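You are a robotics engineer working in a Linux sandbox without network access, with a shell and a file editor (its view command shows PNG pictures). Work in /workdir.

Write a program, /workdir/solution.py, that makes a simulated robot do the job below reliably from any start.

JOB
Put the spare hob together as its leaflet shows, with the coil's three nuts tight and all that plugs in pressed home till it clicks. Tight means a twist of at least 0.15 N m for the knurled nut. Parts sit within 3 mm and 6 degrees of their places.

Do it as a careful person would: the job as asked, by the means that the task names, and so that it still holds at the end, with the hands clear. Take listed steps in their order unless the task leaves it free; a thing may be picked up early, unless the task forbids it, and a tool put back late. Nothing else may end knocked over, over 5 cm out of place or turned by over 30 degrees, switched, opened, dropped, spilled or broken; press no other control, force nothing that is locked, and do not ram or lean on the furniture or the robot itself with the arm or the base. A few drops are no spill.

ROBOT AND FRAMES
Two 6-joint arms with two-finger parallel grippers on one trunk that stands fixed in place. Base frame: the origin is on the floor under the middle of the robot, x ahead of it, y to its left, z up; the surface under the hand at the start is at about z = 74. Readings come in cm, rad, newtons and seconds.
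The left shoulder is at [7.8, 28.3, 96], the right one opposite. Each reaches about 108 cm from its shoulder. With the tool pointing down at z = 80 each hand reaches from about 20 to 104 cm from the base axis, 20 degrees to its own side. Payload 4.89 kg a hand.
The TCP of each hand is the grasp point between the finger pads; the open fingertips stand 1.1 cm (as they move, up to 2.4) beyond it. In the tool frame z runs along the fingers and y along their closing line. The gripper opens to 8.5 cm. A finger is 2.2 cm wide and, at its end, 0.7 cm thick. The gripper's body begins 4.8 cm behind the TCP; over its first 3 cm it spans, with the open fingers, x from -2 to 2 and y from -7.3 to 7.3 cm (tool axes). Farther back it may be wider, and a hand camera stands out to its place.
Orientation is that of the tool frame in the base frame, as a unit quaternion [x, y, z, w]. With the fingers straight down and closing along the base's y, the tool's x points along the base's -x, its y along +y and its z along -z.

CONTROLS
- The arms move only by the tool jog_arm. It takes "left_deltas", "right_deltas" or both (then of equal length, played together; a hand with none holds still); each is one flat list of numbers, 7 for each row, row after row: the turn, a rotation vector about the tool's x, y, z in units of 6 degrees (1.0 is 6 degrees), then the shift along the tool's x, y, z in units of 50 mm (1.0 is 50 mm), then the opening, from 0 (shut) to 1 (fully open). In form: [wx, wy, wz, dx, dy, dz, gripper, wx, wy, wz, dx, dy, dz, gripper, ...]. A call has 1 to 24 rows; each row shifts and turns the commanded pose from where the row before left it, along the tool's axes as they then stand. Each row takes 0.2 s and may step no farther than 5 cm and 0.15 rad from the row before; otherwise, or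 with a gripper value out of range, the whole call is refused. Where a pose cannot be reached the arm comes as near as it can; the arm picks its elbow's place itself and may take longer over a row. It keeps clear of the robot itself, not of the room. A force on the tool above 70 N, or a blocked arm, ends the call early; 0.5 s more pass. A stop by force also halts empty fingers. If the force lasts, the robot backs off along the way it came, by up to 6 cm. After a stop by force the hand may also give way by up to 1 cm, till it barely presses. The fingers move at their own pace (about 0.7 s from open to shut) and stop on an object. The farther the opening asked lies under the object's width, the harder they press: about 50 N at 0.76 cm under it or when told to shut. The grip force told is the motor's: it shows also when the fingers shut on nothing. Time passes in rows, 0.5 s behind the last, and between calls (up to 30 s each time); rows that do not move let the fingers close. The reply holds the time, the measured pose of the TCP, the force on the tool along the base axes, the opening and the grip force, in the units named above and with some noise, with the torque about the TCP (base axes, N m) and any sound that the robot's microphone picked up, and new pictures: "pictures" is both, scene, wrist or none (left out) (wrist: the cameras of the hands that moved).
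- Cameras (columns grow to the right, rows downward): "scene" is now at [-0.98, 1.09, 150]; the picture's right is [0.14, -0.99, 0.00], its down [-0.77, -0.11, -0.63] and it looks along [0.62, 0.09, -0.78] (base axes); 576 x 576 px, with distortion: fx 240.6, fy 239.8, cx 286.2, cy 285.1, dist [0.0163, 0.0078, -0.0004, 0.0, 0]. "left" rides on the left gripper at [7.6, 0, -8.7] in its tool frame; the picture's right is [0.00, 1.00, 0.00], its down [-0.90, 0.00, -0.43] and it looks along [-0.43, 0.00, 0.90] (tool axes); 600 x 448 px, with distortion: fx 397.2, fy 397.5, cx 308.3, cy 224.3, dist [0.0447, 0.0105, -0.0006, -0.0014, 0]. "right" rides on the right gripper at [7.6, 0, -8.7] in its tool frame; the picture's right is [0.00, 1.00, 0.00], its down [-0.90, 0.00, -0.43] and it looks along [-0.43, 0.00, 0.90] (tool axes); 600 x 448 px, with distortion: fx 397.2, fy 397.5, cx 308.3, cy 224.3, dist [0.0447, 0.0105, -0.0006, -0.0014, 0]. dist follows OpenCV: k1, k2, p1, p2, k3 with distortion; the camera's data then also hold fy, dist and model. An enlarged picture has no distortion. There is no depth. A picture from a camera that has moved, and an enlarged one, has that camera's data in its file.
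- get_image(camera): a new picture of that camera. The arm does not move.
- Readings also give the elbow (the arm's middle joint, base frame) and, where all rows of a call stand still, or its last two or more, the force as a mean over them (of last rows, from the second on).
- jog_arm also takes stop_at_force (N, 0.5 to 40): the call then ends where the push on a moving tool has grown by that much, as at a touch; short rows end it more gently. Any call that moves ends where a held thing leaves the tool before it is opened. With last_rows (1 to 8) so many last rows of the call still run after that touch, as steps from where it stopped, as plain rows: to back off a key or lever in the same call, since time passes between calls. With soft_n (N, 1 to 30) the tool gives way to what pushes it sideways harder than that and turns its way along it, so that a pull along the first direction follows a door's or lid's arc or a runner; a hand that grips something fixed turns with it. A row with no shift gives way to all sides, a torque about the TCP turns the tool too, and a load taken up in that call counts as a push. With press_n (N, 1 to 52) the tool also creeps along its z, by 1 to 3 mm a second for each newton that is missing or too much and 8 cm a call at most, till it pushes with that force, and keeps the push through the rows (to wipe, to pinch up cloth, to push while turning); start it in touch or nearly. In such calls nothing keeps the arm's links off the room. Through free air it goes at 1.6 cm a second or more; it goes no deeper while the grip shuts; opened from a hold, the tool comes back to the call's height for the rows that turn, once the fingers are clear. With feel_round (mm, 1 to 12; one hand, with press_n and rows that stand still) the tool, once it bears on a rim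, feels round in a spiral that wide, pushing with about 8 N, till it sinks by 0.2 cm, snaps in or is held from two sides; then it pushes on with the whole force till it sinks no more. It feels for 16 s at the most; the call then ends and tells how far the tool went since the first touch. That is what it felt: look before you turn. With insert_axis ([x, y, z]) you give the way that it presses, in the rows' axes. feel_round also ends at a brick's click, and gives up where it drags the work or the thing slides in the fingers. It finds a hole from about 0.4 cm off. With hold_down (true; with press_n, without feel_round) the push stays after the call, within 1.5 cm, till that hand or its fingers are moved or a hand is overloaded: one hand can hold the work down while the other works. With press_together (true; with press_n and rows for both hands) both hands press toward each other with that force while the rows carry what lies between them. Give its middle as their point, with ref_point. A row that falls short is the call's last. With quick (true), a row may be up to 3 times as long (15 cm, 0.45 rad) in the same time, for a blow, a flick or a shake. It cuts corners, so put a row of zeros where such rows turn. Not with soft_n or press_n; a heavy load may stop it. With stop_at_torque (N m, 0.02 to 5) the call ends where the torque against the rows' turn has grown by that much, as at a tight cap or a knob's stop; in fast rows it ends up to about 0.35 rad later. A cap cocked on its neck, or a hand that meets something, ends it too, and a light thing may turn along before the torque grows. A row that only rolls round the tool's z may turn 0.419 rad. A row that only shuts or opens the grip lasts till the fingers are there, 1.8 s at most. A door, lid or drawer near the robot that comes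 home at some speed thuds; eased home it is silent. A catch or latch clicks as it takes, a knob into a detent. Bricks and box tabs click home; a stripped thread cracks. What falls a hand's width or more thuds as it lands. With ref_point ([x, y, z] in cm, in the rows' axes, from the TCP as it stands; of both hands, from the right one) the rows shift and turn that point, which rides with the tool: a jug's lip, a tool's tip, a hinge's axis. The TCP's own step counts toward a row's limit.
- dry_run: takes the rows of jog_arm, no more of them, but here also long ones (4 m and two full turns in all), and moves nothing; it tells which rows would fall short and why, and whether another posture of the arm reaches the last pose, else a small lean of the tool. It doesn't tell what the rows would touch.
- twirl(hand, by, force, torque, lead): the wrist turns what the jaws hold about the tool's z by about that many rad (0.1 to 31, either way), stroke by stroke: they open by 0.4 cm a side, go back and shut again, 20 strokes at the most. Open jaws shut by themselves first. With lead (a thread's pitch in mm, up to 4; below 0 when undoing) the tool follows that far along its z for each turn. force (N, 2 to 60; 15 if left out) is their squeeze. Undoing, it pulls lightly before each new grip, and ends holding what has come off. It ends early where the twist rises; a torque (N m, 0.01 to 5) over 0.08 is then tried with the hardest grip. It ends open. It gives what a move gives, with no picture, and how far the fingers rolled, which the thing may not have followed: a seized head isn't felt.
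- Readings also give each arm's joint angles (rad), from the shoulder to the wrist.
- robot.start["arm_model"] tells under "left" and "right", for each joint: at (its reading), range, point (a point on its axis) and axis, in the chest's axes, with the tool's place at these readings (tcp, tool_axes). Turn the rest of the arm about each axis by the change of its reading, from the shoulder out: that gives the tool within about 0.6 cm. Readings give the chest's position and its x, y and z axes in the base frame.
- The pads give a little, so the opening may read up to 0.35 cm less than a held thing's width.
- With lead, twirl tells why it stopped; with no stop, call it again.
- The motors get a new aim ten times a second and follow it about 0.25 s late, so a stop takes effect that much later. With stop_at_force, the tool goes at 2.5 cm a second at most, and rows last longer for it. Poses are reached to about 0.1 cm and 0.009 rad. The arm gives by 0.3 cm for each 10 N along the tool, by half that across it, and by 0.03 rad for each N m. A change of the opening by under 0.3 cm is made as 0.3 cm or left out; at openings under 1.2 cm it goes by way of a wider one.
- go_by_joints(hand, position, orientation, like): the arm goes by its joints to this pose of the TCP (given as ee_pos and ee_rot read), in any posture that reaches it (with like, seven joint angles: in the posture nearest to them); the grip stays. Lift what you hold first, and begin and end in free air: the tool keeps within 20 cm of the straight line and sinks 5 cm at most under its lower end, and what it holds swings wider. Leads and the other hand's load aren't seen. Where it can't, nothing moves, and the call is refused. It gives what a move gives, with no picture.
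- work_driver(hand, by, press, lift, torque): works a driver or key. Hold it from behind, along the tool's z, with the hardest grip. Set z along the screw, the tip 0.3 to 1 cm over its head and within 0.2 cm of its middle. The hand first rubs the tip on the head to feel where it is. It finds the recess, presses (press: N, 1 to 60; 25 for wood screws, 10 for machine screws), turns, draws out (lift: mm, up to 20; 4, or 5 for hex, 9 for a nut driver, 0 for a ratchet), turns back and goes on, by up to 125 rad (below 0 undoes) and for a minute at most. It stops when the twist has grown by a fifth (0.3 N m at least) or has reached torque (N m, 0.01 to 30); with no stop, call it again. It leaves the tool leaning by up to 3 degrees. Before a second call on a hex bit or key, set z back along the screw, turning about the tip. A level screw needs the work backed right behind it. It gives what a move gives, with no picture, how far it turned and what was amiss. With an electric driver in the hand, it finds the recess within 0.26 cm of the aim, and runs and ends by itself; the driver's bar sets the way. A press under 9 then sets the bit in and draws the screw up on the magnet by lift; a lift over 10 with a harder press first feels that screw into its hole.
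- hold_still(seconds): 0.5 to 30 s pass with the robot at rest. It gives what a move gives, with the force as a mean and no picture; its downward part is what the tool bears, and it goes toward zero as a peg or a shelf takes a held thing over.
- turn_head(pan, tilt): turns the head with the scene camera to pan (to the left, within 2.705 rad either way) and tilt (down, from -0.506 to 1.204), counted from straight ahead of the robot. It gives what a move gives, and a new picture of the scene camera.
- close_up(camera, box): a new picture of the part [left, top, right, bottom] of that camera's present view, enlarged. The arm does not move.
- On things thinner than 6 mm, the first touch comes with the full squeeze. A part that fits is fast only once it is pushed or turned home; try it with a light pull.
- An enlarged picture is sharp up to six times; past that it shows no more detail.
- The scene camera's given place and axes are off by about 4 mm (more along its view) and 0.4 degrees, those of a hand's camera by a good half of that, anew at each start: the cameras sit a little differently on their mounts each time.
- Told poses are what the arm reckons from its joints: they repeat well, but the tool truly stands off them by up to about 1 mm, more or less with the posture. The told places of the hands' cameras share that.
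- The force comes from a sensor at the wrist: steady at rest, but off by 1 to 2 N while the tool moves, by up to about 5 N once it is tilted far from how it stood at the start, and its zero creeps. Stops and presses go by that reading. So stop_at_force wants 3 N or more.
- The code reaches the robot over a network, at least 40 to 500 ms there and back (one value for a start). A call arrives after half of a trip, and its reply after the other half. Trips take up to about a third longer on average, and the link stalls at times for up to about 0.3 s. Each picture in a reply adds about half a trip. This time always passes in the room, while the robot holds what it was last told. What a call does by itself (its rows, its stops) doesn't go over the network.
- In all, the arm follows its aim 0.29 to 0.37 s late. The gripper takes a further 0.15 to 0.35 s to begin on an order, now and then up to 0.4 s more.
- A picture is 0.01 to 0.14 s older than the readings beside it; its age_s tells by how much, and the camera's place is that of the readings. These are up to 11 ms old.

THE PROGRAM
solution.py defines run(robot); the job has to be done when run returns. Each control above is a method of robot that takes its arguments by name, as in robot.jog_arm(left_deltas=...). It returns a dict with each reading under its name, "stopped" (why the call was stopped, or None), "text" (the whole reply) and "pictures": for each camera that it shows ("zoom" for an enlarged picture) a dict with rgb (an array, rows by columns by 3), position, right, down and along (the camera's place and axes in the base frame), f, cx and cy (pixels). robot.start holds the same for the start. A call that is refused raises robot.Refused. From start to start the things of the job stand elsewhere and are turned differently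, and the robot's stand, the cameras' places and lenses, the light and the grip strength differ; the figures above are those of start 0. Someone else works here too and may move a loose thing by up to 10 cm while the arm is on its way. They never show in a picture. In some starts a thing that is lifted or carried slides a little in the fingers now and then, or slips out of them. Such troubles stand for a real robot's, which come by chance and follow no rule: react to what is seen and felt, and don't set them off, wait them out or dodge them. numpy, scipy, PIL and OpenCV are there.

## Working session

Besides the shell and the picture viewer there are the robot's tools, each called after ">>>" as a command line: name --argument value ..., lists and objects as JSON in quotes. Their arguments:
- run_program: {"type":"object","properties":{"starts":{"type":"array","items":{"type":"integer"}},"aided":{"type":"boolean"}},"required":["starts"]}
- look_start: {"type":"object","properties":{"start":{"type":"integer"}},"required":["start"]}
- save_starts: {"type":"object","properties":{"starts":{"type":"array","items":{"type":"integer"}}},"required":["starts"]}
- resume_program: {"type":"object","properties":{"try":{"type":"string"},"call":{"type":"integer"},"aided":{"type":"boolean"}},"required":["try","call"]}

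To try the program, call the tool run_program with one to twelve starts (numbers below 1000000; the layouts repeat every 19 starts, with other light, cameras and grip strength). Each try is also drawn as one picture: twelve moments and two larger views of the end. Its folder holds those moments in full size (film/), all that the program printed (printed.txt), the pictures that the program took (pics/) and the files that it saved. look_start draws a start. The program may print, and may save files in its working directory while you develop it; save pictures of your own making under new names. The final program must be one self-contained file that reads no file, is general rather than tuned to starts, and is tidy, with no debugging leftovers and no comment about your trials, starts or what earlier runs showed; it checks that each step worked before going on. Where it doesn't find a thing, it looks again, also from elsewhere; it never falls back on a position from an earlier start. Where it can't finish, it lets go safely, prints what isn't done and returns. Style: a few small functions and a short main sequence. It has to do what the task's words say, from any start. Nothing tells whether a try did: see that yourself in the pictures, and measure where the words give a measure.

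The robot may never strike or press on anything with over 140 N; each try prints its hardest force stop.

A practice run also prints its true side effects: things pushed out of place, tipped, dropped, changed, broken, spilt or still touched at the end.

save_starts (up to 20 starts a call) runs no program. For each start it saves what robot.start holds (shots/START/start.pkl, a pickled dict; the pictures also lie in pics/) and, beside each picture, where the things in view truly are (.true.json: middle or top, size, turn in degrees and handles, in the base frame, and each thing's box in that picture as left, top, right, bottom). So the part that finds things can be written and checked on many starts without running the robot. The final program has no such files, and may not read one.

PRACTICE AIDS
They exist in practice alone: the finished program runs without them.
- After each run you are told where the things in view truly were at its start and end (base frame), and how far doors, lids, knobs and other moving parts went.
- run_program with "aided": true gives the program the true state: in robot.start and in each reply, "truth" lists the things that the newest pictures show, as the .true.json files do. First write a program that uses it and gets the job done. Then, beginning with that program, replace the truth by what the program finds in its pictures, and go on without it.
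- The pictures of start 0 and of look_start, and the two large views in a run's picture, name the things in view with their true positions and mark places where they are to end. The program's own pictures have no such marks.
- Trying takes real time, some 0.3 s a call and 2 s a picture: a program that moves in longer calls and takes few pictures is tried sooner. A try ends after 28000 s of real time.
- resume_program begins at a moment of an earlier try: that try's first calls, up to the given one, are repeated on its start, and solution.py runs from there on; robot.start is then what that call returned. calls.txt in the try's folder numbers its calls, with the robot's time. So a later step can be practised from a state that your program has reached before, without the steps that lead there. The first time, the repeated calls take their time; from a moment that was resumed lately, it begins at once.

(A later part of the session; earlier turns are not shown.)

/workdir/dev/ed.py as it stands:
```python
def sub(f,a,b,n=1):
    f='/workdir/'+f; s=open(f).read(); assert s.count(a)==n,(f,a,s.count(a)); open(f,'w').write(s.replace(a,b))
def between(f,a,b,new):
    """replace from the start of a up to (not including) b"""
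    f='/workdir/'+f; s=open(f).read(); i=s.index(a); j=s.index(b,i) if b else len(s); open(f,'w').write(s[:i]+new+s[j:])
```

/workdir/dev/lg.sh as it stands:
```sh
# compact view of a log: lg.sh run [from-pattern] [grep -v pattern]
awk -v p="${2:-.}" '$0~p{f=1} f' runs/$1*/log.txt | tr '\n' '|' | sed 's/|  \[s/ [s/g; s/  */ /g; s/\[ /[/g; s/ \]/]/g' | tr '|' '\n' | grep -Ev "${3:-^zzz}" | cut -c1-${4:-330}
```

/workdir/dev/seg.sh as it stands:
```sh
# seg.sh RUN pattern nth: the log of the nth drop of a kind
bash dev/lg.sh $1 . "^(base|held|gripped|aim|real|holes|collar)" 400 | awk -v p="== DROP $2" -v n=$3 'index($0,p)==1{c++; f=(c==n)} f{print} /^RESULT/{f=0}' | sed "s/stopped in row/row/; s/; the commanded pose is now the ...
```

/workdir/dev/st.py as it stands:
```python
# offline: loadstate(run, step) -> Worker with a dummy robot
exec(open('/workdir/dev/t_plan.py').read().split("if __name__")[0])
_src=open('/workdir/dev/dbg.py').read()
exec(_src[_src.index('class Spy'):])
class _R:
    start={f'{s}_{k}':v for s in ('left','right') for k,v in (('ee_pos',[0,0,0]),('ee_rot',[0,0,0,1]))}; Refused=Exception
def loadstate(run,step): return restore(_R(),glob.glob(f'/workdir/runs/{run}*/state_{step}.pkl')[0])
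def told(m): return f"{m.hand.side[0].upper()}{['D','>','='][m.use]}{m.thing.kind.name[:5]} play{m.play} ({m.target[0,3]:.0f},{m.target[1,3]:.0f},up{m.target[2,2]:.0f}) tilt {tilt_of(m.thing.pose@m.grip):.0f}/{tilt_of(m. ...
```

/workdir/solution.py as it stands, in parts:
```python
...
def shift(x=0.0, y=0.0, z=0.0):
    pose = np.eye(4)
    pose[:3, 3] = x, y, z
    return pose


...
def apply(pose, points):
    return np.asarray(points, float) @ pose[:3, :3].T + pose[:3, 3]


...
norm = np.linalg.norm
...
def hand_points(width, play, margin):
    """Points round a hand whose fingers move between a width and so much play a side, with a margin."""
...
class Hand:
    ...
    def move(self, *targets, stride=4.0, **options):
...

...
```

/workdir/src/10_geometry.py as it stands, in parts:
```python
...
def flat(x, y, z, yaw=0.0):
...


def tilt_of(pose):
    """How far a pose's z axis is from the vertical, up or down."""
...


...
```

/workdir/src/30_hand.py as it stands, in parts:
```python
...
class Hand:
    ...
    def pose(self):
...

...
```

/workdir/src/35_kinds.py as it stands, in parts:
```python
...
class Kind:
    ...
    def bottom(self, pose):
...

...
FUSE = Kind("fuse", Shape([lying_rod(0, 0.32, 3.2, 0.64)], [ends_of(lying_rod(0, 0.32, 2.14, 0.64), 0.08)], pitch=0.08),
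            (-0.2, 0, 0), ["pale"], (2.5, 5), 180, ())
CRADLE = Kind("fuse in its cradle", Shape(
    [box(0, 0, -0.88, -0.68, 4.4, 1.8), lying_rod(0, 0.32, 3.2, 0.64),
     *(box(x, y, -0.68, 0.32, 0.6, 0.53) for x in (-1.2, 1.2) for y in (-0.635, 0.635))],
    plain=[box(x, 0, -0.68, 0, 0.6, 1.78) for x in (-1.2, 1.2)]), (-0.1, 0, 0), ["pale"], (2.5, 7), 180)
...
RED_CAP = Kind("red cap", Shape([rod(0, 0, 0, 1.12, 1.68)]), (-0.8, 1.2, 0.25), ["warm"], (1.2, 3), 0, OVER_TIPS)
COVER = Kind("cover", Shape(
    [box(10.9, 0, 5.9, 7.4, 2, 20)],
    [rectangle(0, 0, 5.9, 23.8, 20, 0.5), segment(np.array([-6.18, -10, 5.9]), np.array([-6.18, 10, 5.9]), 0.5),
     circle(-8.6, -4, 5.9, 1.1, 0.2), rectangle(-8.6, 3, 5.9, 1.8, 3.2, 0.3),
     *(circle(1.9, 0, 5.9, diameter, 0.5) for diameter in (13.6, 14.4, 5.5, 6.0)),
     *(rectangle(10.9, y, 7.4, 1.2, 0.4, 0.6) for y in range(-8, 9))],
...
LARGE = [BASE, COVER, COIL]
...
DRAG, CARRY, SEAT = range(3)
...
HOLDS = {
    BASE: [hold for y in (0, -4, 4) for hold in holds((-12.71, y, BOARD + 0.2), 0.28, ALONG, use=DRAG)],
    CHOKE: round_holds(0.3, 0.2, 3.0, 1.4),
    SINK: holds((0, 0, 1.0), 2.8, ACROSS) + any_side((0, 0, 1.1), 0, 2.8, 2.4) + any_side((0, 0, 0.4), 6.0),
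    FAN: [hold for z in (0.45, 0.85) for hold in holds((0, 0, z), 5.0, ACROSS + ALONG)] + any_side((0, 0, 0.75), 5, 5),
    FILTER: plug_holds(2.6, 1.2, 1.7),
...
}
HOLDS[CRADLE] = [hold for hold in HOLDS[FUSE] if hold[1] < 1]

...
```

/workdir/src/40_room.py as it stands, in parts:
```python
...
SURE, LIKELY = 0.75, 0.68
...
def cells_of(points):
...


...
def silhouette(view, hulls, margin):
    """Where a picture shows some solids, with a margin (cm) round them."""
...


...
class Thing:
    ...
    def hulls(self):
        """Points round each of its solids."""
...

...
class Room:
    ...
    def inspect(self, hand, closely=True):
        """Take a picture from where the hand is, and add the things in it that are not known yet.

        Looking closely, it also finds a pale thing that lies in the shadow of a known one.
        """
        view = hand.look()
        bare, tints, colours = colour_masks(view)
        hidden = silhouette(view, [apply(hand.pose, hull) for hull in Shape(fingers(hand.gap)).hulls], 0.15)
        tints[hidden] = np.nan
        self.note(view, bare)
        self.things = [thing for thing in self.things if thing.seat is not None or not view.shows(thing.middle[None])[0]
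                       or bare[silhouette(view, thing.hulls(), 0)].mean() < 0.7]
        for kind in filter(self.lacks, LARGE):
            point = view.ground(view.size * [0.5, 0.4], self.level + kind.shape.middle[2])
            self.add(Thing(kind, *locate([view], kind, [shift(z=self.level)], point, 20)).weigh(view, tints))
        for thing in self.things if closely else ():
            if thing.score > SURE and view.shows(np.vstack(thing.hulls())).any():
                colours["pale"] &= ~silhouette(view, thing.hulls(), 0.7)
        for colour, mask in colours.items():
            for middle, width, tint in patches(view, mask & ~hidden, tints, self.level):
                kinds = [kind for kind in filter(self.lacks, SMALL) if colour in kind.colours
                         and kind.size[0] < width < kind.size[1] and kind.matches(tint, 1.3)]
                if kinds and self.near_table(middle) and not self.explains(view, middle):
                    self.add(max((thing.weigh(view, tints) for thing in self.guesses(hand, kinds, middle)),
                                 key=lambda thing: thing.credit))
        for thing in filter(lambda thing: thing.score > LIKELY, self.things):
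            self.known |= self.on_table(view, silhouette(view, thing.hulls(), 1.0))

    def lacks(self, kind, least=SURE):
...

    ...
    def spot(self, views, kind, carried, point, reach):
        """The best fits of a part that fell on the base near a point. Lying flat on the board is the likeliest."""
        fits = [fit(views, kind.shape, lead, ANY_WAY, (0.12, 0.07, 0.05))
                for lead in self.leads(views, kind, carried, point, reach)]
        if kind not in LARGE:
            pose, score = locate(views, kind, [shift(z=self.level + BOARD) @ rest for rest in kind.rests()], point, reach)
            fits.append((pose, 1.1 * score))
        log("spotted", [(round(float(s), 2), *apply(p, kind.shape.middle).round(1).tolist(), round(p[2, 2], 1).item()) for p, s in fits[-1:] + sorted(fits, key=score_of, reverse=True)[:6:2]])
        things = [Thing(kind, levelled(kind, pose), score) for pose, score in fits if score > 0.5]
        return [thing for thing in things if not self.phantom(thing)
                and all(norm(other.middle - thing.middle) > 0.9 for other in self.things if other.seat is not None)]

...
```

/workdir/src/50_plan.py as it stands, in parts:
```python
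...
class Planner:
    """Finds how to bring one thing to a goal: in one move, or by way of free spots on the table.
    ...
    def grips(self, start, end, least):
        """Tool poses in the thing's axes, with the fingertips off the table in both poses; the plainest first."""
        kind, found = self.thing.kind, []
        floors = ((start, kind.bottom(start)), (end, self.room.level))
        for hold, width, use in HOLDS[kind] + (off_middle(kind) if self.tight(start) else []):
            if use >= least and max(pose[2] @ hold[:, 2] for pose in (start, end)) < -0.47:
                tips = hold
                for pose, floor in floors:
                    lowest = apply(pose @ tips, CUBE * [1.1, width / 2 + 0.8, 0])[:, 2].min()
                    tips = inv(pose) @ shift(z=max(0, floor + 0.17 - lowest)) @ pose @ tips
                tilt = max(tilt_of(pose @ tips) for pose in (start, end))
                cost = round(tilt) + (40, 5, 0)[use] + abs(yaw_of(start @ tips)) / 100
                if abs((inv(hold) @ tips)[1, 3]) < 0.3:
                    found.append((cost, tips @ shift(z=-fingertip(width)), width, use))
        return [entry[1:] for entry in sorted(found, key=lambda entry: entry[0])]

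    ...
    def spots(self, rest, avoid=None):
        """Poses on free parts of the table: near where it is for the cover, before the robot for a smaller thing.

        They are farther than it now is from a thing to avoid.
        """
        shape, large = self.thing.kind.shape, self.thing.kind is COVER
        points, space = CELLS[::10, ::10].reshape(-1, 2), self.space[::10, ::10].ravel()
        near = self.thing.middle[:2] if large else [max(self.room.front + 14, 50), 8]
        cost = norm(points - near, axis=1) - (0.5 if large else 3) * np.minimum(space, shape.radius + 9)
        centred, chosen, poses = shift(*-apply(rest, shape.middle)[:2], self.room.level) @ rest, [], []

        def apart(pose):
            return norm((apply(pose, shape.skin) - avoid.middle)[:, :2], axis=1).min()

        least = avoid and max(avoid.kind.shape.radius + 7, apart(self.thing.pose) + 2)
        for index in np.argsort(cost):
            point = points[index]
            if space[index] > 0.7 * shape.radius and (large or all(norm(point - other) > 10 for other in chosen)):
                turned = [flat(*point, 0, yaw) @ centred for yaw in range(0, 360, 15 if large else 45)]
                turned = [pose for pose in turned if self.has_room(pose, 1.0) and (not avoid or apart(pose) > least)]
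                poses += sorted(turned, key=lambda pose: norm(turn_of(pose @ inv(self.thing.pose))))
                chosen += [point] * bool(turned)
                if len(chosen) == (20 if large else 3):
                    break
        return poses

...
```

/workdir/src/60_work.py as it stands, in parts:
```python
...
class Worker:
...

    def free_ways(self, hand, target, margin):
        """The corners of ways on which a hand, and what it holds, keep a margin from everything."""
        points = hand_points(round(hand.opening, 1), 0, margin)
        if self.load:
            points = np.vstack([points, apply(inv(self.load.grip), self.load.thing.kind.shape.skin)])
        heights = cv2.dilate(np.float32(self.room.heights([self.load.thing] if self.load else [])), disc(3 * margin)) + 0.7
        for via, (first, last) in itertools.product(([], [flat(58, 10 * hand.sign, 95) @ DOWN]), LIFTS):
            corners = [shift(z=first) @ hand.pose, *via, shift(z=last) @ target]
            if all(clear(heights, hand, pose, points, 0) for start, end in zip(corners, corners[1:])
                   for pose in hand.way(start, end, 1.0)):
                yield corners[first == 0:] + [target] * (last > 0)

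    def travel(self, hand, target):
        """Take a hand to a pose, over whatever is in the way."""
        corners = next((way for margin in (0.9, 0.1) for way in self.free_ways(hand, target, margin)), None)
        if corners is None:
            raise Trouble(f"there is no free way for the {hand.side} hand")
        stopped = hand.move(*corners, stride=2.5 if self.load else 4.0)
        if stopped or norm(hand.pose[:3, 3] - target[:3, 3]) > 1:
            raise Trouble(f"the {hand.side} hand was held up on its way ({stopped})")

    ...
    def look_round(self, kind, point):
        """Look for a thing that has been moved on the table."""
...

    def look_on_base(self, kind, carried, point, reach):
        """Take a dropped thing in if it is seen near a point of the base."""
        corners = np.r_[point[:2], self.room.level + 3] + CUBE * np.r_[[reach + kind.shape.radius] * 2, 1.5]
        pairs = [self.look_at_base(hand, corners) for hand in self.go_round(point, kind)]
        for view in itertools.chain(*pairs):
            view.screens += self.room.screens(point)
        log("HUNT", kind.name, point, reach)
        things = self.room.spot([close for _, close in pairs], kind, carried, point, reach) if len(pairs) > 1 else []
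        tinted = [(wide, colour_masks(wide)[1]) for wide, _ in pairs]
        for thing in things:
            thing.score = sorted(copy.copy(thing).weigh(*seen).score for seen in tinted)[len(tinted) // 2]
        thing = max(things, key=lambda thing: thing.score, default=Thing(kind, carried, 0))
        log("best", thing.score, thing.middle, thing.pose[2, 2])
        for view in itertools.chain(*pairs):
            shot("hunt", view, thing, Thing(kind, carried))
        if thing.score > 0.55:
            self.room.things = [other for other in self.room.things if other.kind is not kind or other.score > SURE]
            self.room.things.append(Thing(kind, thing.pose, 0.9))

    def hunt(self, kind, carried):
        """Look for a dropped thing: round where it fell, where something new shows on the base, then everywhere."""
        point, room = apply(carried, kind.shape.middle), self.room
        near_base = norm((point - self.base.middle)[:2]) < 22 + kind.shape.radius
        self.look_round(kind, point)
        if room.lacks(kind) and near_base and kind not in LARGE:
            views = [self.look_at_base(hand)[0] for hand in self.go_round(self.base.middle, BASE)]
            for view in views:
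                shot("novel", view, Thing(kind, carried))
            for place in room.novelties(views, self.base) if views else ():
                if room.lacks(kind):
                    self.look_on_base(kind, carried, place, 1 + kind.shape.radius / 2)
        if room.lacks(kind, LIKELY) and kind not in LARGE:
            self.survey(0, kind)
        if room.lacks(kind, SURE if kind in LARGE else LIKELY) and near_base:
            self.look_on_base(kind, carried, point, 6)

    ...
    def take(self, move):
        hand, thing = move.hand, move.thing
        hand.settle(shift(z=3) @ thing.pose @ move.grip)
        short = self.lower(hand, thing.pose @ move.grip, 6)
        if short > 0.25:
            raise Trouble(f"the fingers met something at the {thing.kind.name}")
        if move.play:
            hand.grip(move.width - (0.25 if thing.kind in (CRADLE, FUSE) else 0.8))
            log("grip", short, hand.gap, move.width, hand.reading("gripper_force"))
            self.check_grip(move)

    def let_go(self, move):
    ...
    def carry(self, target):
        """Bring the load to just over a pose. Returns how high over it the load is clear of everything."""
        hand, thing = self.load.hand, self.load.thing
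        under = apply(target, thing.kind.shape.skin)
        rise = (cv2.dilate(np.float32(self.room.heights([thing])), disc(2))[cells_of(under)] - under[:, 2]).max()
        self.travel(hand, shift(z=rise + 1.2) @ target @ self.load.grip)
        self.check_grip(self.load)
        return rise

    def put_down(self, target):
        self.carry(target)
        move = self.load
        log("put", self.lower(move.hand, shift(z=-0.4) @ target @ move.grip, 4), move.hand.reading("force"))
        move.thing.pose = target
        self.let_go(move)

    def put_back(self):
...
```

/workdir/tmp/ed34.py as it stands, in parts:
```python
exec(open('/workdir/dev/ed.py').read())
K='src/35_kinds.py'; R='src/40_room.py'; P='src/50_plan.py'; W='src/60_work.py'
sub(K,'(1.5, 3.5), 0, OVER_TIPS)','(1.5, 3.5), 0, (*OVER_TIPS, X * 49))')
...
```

View /workdir/tmp/a.png

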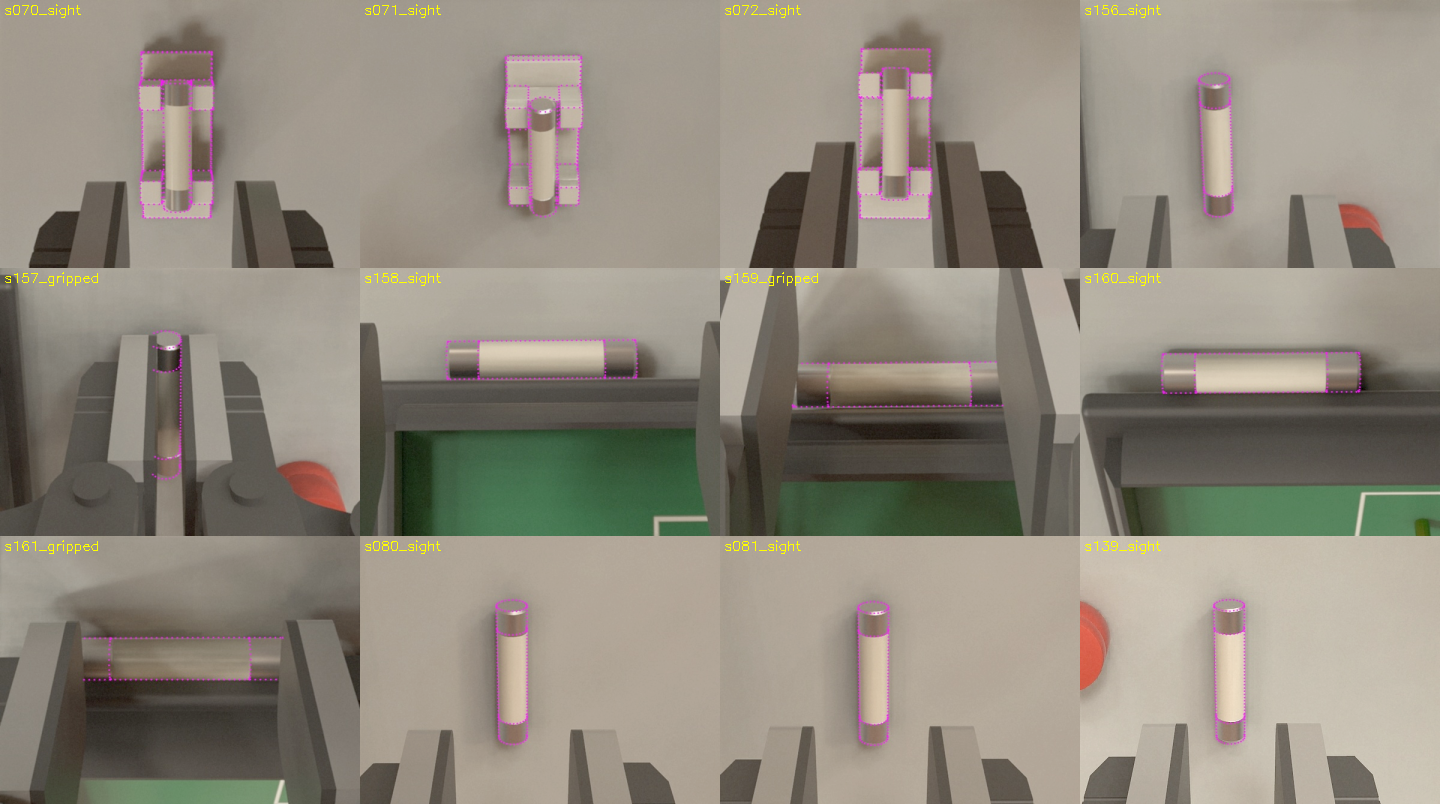

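```bash
cd /workdir; grep -h "^tips" runs/0[23]*/log.txt | tr '\n' ' ' | cut -c1-600; echo; grep -h -A3 "^MOVE.* fuse" runs/0[23]*/log.txt | grep -E "^MOVE|^grip " | awk '/^MOVE/{m=$4" "$5" "$6" "$7" "$8; sub(/\[.*/,"",m)} /^grip /{print m, ($3<0.3?"MISS":"ok"), $4}' | sort | uniq -c
```

```text
tips 0.36 tips 0.16 tips 0.32 tips 0.37 tips 0.39 tips 0.37 tips 0.37 tips 0.37 tips 0.40 tips 0.34 tips 0.27 tips 0.34 tips 0.09 

      4 in its cradle 1 0.35 ok 0.64
      2 in its cradle 1 0.60 MISS 0.64
      2 in its cradle 1 0.60 ok 0.64
     24 in its cradle 2 0.35 ok 0.64
```

```bash
cd /workdir && grep -n -B8 -A2 "does not hold the fuse" runs/032_start43/log.txt | cut -c1-200 | head -30; awk '$1>=1197 && $1<=1210' runs/032_start43/calls.txt | cut -c1-260; python3 - <<'E'
exec(open('/workdir/dev/st.py').read())
w=loadstate('032_start39','red')
th=Thing(FUSE,flat(50,0,74,0)); p=Planner(w.room,w.hands,th)
for g,wd,use in p.grips(th.pose,flat(50,10,74,0),DRAG)[:12]: print((th.pose@g)[:3,3].round(2),round(tilt_of(th.pose@g)),wd,use)
E
```

```text
657-TROUBLE test drop [46.89 14.79 82.27]
658-TRUTH {(40.6, 15.0, 74.3, -93.0, 178)}
659-HUNTED 2 [(40.6, 15.0, 74.3, [0.0, 0.0, 1.0], 0.88)]
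660-MOVE left fuse 1 0.35 [40.56 15.04 74.32] [36. 12.]
661-sight fuse 0.84 [0.05 0.02] 0.11
662-  [s139]
663-rival 0.84 1.00 1.00
664-grip 0.03 0.00 0.64 36.40
665:TROUBLE the hand does not hold the fuse [40.58 14.44 76.95]
666-MOVE left fuse 1 0.35 [41.08 15.04 74.32] [36. 12.]
667-sight fuse 0.84 [ 0.01 -0.02] 0.04
1197 2155.6 s jog_arm
1198 2157.1 s jog_arm
1199 2158.5 s jog_arm
1200 2160.0 s jog_arm
1201 2163.4 s jog_arm
1202 2163.6 s close_up
1203 2164.7 s close_up
1204 2165.2 s close_up
1205 2165.7 s close_up
1206 2170.7 s jog_arm
1207 2170.9 s close_up
1208 2172.9 s jog_arm
1209 2174.1 s jog_arm
1210 2175.2 s jog_arm
[49.4   0.   76.61] 0 0.64 1
[50.6   0.   76.61] 0 0.64 1
[50.6  -0.   76.61] 0 0.64 1
[49.4   0.   76.61] 0 0.64 1
[50.07  0.   76.82] 15 0.64 1
[49.93  0.   76.82] 15 0.64 1
[49.93  0.   76.82] 15 0.64 1
[50.07 -0.   76.82] 15 0.64 1
[50.57  0.   76.84] 30 0.64 2
[49.43  0.   76.84] 30 0.64 2
[50.77  0.   76.84] 30 0.64 1
[49.23  0.   76.84] 30 0.64 1
```

```bash
cd /workdir && for x in "38 1" "38 2" "40 1" "40 2" "44 1" "44 2"; do set -- $x; echo "-- $1 $2"; bash dev/seg.sh 032_start$1 "knob" $2 150 | grep -v "^put\|^dropped\|test drop" | tail -n +4 | head -28; done
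```

```text
-- 38 1
grip -0.00 3.13 3.14 45.10
TRUTH set()
HUNTED 2 [(61.7, -12.8, 74.9, [0, 0, 1], 0.81)]
MOVE left knob 1 0.60 [61.73 -12.85 74.9] [56. -10.]
sight knob 0.79 [-0.05 0.] -3.14 [s024]
rival 0.79 -1.00 1.00
grip -0.02 3.13 3.14 44.80
RESULT knob ok 1 43
-- 38 2
rival 0.82 -1.00 1.00
grip 0.05 3.13 3.14 44.80
novel [(62, 13.5, 1.27), (71.6, 19.4, 1.1)]
HUNT knob [62.04 13.48 75.15] 1.90
spotted [(0.54, 61.5, 13.3, 76.7, 0), (0.6, 61.6, 13.4, 78, 0), (0.54, 61.6, 13.2, 77.9, -0), (0.48, 61.5, 13.8, 77, 0.2)]
best 0.60 [61.63 13.44 77.97] 0.05 [s120..s125]
TRUTH set()
HUNTED 16 [(61.6, 13.4, 78, [-0, 1, 0], 0.9)]
MOVE left knob 1 0.35 [61.63 13.44 77.97] [54. -12.]
sight knob 0.58 [1.12 -0.04] 3.81 [s126]
rival 0.41 0.00 0.05
grip -0.06 2.40 3.14 0.10
TROUBLE the hand does not hold the knob [61.06 13.25 79.37]
HUNT knob [62.74 13.34 77.97] 1.00
spotted [(0.48, 61.6, 13.5, 76.7, 0), (0.56, 61.7, 12.7, 77.1, -0.1), (0.48, 61.6, 13.5, 76.7, 0), (0.47, 61.8, 13.4, 77.7, 0.1)]
best 0.56 [61.65 12.72 77.14] -0.06 [s127..s132]
MOVE left knob 1 0.35 [61.65 12.72 77.14] [54. -12.]
sight knob 0.38 [0.13 -0.92] 2.63 [s133]
rival 0.27 0.00 -0.06
TROUBLE the knob is not where it was [65.73 12.87 82.45]
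HUNT knob [61.65 12.72 77.14] 1.00
spotted [(0.55, 61.5, 12.8, 76.7, 0), (0.55, 61.5, 12.8, 76.7, 0), (0.46, 61.7, 11.8, 77.8, -0), (0.45, 61.7, 11.7, 77.7, 0)]
best 0 [61.65 12.72 77.14] -0.06 [s134..s142]
novel [(62, 13.5, 1.27), (71.6, 19.4, 1.1)]
HUNT knob [62.04 13.48 75.15] 1.90
spotted [(0.55, 61.5, 13.4, 76.7, 0), (0.61, 61.6, 13.4, 77.9, -0), (0.55, 61.5, 13.4, 76.7, 0), (0.52, 61.6, 13.5, 76.5, 0.1)]
best 0 [65.26 1.03 78.55] 1.00 [s143..s148]
HUNT knob [71.62 19.41 75.15] 1.90
-- 40 1
grip -0.02 3.12 3.14 37.70
novel [(66.9, 13.2, 1.19)]
HUNT knob [66.91 13.25 75.15] 1.90
spotted [(0.53, 66.4, 11.9, 76.7, 0), (0.63, 66.3, 13.9, 77.8, 0.1), (0.6, 66.5, 13.1, 77.9, 0), (0.53, 66.4, 11.9, 76.7, 0)]
best 0.60 [66.5 13.12 77.9] -0.05 [s025..s030]
TRUTH set()
HUNTED 15 [(66.5, 13.1, 77.9, [0, 1, -0], 0.9)]
MOVE left knob 1 0.35 [66.5 13.12 77.9] [52. 2.]
sight knob 0.38 [0.36 0.97] -0.75 [s031]
rival 0.28 0.00 -0.05
TROUBLE the knob is not where it was [70.48 13.06 83.21]
HUNT knob [66.5 13.12 77.9] 1.00
spotted [(0.56, 66.4, 12.7, 76.7, 0), (0.62, 66.3, 13.3, 77.7, 0.1), (0.59, 66.4, 13.3, 77.8, 0), (0.58, 66.5, 13.1, 78, 0)]
best 0.59 [66.46 13.1 77.89] -0.03 [s032..s037]
MOVE left knob 1 0.35 [66.46 13.1 77.89] [52. 2.]
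sight knob 0.25 [-0.68 -0.57] -7.08 [s038]
rival 0.29 0.00 -0.03
TROUBLE the knob is not where it was [70.42 15.06 83.54]
HUNT knob [66.46 13.1 77.89] 1.00
spotted [(0.52, 66.4, 13.3, 76.7, 0), (0.62, 66.3, 13.1, 77.9, 0.1), (0.62, 66.4, 13.1, 77.9, 0), (0.52, 66.4, 13.3, 76.7, 0)]
best 0 [66.46 13.1 77.89] -0.03 [s039..s047]
novel [(66.9, 13.2, 1.19)]
HUNT knob [66.91 13.25 75.15] 1.90
spotted [(0.55, 66.4, 13.2, 76.7, 0), (0.64, 66.3, 13.4, 77.8, 0.1), (0.6, 66.5, 13.1, 77.9, 0), (0.41, 66.6, 15.1, 77.5, -0)]
best 0 [76.13 -0.72 79.67] 1.00 [s048..s053]
HUNT knob [76.13 -0.72 79.67] 6
spotted [(0.36, 82.1, 5.1, 76.7, 0), (0.45, 82.1, 5, 77.1, 0.2), (0.43, 80.8, 5.2, 77.5, 0.1), (0.4, 76.3, 5.2, 76.8, 0.2)]
best 0 [76.13 -0.72 79.67] 1.00 [s054..s059]
-- 40 2
rival 0.83 -1.00 1.00
grip 0.03 3.12 3.14 32.80
novel [(66.9, 13.2, 1.26)]
HUNT knob [66.91 13.25 75.15] 1.90
spotted [(0.53, 66.4, 11.4, 76.7, 0), (0.63, 66.3, 13.9, 77.8, 0.1), (0.6, 66.5, 13.1, 77.9, -0), (0.43, 67.3, 15, 77.4, 0.4)]
best 0.00 [66.41 11.35 76.67] 0.00 [s151..s156]
HUNT knob [55.89 10.53 80.64] 6
spotted [(0.34, 57.8, 8.2, 76, 1), (0.81, 51.9, 9.5, 75.7, 0.8), (0.79, 51.9, 9.5, 75.7, 0.8), (0.37, 51.9, 9.7, 75.5, -0)]
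best 0.81 [51.91 9.52 75.7] 0.81 [s157..s162]
TRUTH set()
HUNTED 44 [(51.9, 9.5, 75.7, [-0, 0.6, 0.8], 0.9)]
MOVE left knob 1 0.60 [51.91 9.52 75.7] [54. 2.]
sight knob 0.88 [0.1 0.01] -2.97 [s163]
rival 0.47 1.00 0.81
grip 0.04 3.12 3.14 42.20
RESULT knob ok 1 209
-- 44 1
MOVE left knob 1 0.35 [61.56 -9.71 74.9] [46. 14.9]
sight knob 0.73 [-0.04 0.11] -11.42 [s012]
MOVE left knob 1 0.60 [61.51 -9.6 74.9] [46. 14.]
sight knob 0.70 [0.02 -0.15] 8.09 [s013]
grip 0.08 3.08 3.14 37.30
 #559 jog_arm heard: thud
TRUTH set()
HUNTED 2 [(67.7, -5.9, 75.6, [0, 1, 0], 0.83)]
MOVE left knob 1 0.35 [67.68 -5.87 75.57] [46. 14.]
sight knob 0.90 [-0.04 0.15] -1.06 [s015]
rival 0.90 0.00 0.00
grip 0.01 3.12 3.14 37.00
RESULT knob ok 3 61
-- 44 2
rival 0.84 -1.00 1.00
grip 0.04 3.12 3.14 37.50
novel [(67, 13.3, 1.3), (76.6, 19.3, 1.14), (84, 7.9, 1.08)]
HUNT knob [66.99 13.29 75.15] 1.90
spotted [(0.52, 66.5, 15.2, 76.7, 0), (0.61, 66.6, 12.7, 78, 0), (0.56, 66.5, 13.1, 77.9, 0.1), (0.55, 66.6, 13.2, 78, 0)]
best 0.61 [66.57 12.74 77.97] 0.03 [s066..s071]
TRUTH set()
HUNTED 16 [(66.6, 12.7, 78, [0, 1, 0], 0.9)]
MOVE right knob 1 0.60 [66.57 12.74 77.97] [52. 4.]
sight knob 0.27 [-1.23 1.01] 2.33 [s072]
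rival 0.33 0.00 0.03
TROUBLE the knob is not where it was [62.09 12.57 82.22]
HUNT knob [66.57 12.74 77.97] 1.00
spotted [(0.54, 66.5, 13.3, 76.7, 0), (0.54, 66.5, 13.3, 76.7, 0), (0.46, 65.9, 13.1, 76.1, 0.5), (0.45, 67.4, 11.8, 77.4, 0.4)]
best 0.54 [66.49 13.3 76.67] 0.00 [s073..s081]
novel [(67, 13.3, 1.26), (76.6, 19.3, 1.11), (84, 7.8, 1.07)]
HUNT knob [66.99 13.29 75.15] 1.90
spotted [(0.52, 66.5, 12.9, 76.7, 0), (0.56, 66.4, 13.9, 78, 0.1), (0.52, 66.5, 12.9, 76.7, 0), (0.43, 66.7, 11.9, 77.8, -0)]
best 0.52 [66.49 12.93 76.67] 0.00 [s082..s087]
HUNT knob [76.58 19.29 75.15] 1.90
spotted [(0.42, 78, 20, 76.7, 0), (0.48, 77.9, 20, 76.7, -0.1), (0.45, 77.9, 20, 76.9, 0.1), (0.43, 78.3, 20.8, 78.2, 0.5)]
best 0 [62.27 12.79 84.13] 1.00 [s088..s093]
HUNT knob [83.99 7.79 75.15] 1.90
spotted [(0.46, 83.5, 6.9, 76.7, 0), (0.54, 83.5, 6.9, 76.5, -0), (0.51, 83.4, 6.3, 76.3, 0.1), (0.46, 83.5, 6.9, 76.7, 0)]
best 0.00 [83.51 6.94 76.52] -0.05 [s094..s099]
TRUTH set()
HUNTED 45 [(54.9, 15, 74.9, [0, 0, 1], 0.85)]
MOVE left knob 1 0.60 [54.94 15.02 74.9] [46. 18.]
```

```bash
cd /workdir && cat dev/ed.py | head -30; cat dev/e1.py | head -60; cat dev/t_all.py
```

```text
def sub(f,a,b,n=1):
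    f='/workdir/'+f; s=open(f).read(); assert s.count(a)==n,(f,a,s.count(a)); open(f,'w').write(s.replace(a,b))
def between(f,a,b,new):
    """replace from the start of a up to (not including) b"""
    f='/workdir/'+f; s=open(f).read(); i=s.index(a); j=s.index(b,i) if b else len(s); open(f,'w').write(s[:i]+new+s[j:])

FROM = None
ONLY = range(19)
DROPS = 0
GROUPS = None
def run(robot):
    t0 = _time.time()
    if FROM: w = restore(robot, f'/workdir/runs/{FROM[0]}/state_{FROM[1]}.pkl')
    else: w = Worker(Spy(robot))
    rng = np.random.default_rng(int(robot.start['left_joint angles'][1] * 1e4 + robot.start['pictures']['left']['f'] * 100) if not FROM else 1)
    due = [False]; real = w.set_on
    def set_on(seat):
        if due[0]:
            due[0] = False; hand = w.load.hand; kind = w.load.thing.kind; big = kind in LARGE
            spot = w.base.pose @ seat
            if rng.random() < .5:
                spot[:2, 3] = spot[:2, 3] + rng.uniform(-3, 3, 2) if big else apply(w.base.pose, [rng.uniform(-15, 6), rng.uniform(-11, 11), 0])[:2]
                spot[2, 3] = 75.1; high, tilt = 80, 0
            else:
                spot = w.load.thing.pose.copy(); high, tilt = rng.uniform(78, 82), rng.uniform(0, 40) * (not big)
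            w.carry(spot); hand.move(shift(z=max(0, high - kind.bottom(hand.pose @ inv(w.load.grip)))) @ hand.pose @ turn(Y * tilt))
            hand.grip(hand.gap + 1.5); raise Slip('test drop')
        return real(seat)
    w.set_on = set_on
    def truth(kind):
        word = kind.name.split()[-1] if kind is not RED_CAP else 'sensor'
        log('TRUTH', {(t['name'], *t['centre'], t.get('yaw'), t.get('tilt')) for ts in TRUTH for t in ts if word in t['name']})
    spot = w.room.spot
    def told_spot(views, kind, *more):
        truth(kind); return spot(views, kind, *more)
    w.room.spot = told_spot
    hunt = w.hunt
    def told_hunt(kind, pose):
        c = _time.process_time(); hunt(kind, pose); truth(kind)
        log('HUNTED', round(_time.process_time() - c), [(*t.middle.round(1).tolist(), t.pose[2, :3].round(1).tolist(), round(float(t.score), 2)) for t in w.room.things if t.kind is kind and t.seat is None])
    w.hunt = told_hunt
    i = -1; only, drops = ONLY, DROPS
    try:
        if not FROM: w.prepare()
        if GROUPS: only, drops = GROUPS(w)
        if drops: w.tighten = lambda hand, tool: [hand.order("twirl", hand=hand.side, by=4, lead=1.0, torque=0.25)] and True
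        for i, step in enumerate(STEPS):
            if FROM and i < FROM[1] or i not in only: continue
            dump(w, i); log('real', round(_time.time() - t0), 'cpu', round(_time.process_time()))
            due[0] = rng.random() < drops
            w.install(step)
        dump(w, 19); print('ALL DONE')
    except (Trouble, Stuck) as e: print('GAVE UP', i, e); log('GAVE UP', i, e); dump(w, 'end')
    except robot.Refused as e: print('REFUSED', i, e); log('REFUSED', i, e)
    w.retire()
# offline: plan the whole job from every saved first state; prints failures
exec(open('/workdir/dev/st.py').read())
part=int(sys.argv[1]); files=sorted(glob.glob('/workdir/runs/0*/state_0.pkl'))
if len(sys.argv)>2: files=[f for f in files if any(a in f for a in sys.argv[2:])]
for f in files[part::2] if part<2 else files:
    name=f.split('/')[3]
    try: w=restore(_R(),f)
    except Exception as e: print(name,'old',e); continue
    room,hands,base=w.room,w.hands,w.base; out=[]; t0=time.time(); n=0
    for step in STEPS:
        c=[t for t in room.things if t.kind is (CRADLE if step[0] is FUSE else step[0]) and t.seat is None]
        if not c: out.append(f'no {step[0].name}'); continue
        thing=max(c,key=lambda t:t.score); goals=seats(base.pose,step)
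        if thing.kind is CRADLE: left=Thing(CRADLE,thing.pose)
        looked=False
        for k in range(9):
            try: m=plan(room,hands,thing,goals,True)
            except Trouble as e:
                if not looked and out and out[-1].startswith('n:'):
                    looked=True; room.bare|=(norm(CELLS-thing.middle[:2],axis=2)<15)&(CELLS[...,1]<room.wall-.3); out.append('LOOK'); continue
                out.append(f'FAIL {thing.kind.name} {thing.middle.round(0)}'); break
            n+=1; m.thing.pose=m.target
            if m.thing is not thing: out.append(f'n:{m.thing.kind.name}/{thing.kind.name}')
            if m.thing is thing and m.use==SEAT: break
        else: out.append(f'LOOP {thing.kind.name}')
        thing.pose=goals[0]; thing.seat=1
        if thing.kind is CRADLE: thing.kind=FUSE; room.things.append(left)
    print(name,int(name.split('start')[1])%19,f'{time.time()-t0:.0f}s',n,*out,flush=True)
```

```bash
cd /workdir && python3 - <<'E'
import sys; sys.path.insert(0,'dev')
from ed import *
sub('src/35_kinds.py',"HOLDS[CRADLE] = [hold for hold in HOLDS[FUSE] if hold[1] < 1]","HOLDS[CRADLE] = [hold for hold in HOLDS[FUSE] if hold[1] < 1 and tilt_of(hold[0]) > 20]")
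sub('src/50_plan.py','''        floors = ((start, kind.bottom(start)), (end, self.room.level))
''','''        floors, spare = ((start, kind.bottom(start)), (end, self.room.level)), 0.03 if kind is FUSE else 0.17
''')
sub('src/50_plan.py',"floor + 0.17 - lowest","floor + spare - lowest")
sub('src/50_plan.py','''        They are farther than it now is from a thing to avoid.
        """
        shape, large = self.thing.kind.shape, self.thing.kind is COVER
''','''        They are farther than it now is from a thing to avoid. The red cap is so low that the fingers can only turn
        it over if they let go of it just above the table.
        """
        shape, large = self.thing.kind.shape, self.thing.kind is COVER
        level = self.room.level + 0.7 * (self.thing.kind is RED_CAP)
''')
sub('src/50_plan.py',"shift(*-apply(rest, shape.middle)[:2], self.room.level) @ rest, [], []","shift(*-apply(rest, shape.middle)[:2], level) @ rest, [], []")
sub('src/60_work.py',"[cells_of(under)] - under[:, 2]).max()","[cells_of(under)] - under[:, 2]).max(initial=0)")
sub('src/60_work.py','''        move.thing.pose = target
        self.let_go(move)
''','''        fall = move.thing.kind.bottom(target) - self.room.level
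        move.thing.pose = shift(z=-fall * (fall < 0.8)) @ target
        self.let_go(move)
''')
sub('src/60_work.py',"(0.25 if thing.kind in (CRADLE, FUSE) else 0.8)","(0.25 if move.width < 1 else 0.8)")
sub('src/40_room.py',"it also finds a pale thing that lies in the shadow of a known one.","it also finds a thing that touches a known one or lies in its shadow.")
sub('src/40_room.py','''                colours["pale"] &= ~silhouette(view, thing.hulls(), 0.7)
''','''                for colour in colours:
                    colours[colour] &= ~silhouette(view, thing.hulls(), 0.7 if colour == "pale" else 0.25)
''')
sub('src/40_room.py',"for other in self.things if other.seat is not None)]","for other in self.things if other.score > SURE)]")
sub('src/60_work.py','''        if room.lacks(kind, SURE if kind in LARGE else LIKELY) and near_base:
''','''        if room.lacks(kind, SURE if kind in LARGE else LIKELY):
''')
sub('src/60_work.py','''        near_base = norm((point - self.base.middle)[:2]) < 22 + kind.shape.radius
        self.look_round(kind, point)
        if room.lacks(kind) and near_base and kind not in LARGE:
''','''        self.look_round(kind, point)
        if room.lacks(kind) and kind not in LARGE and norm((point - self.base.middle)[:2]) < 22 + kind.shape.radius:
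''')
sub('src/60_work.py','"""Take a dropped thing in if it is seen near a point of the base."""','"""Take a dropped thing in if it is seen near a point, borne by the base or by other things."""')
import re
s=open('src/60_work.py').read().replace('look_on_base','look_among'); open('src/60_work.py','w').write(s)
between('src/60_work.py','    def free_ways','        points = hand_points(round','''    def free_ways(self, hand, target, margin, aside):
        """The corners of ways on which a hand, and what it holds, keep a margin from everything.

        They begin with a lift, which may lead aside from the wall.
        """
''')
sub('src/60_work.py',"corners = [shift(z=first) @ hand.pose, *via,","corners = [shift(0, -aside * first, first) @ hand.pose, *via,")
sub('src/60_work.py','''        corners = next((way for margin in (0.9, 0.1) for way in self.free_ways(hand, target, margin)), None)
''','''        ways = (self.free_ways(hand, target, margin, aside) for margin, aside in ((0.9, 0), (0.1, 0), (0.1, 0.5)))
        corners = next(itertools.chain(*ways), None)
''')
E
grep -n "look_on_base" -r dev src; cat > tmp/x.py <<'E'
KINDS = [RED_CAP, FUSE]
ROUNDS = 5
E
python3 dev/build.py dev/dbg.py dev/e3.py tmp/x.py && python3 -c "import ast;ast.parse(open('solution.py').read())"; (time python3 dev/t_all.py 2 030_ ) 2>&1 | tail -14
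```

```text
1940 lines
030_start46 8 2s 29
030_start47 9 3s 29 n:cover/fuse in its cradle
030_start48 10 2s 31 n:cover/fuse in its cradle
030_start49 11 1s 25 no cover
030_start50 12 2s 25 n:cover/fuse in its cradle
030_start51 13 1s 31
030_start52 14 1s 26 n:cover/fuse in its cradle
030_start53 15 3s 30 n:cover/fuse in its cradle n:cover/fuse in its cradle

real	0m16.692s
user	0m14.250s
sys	0m0.588s
```

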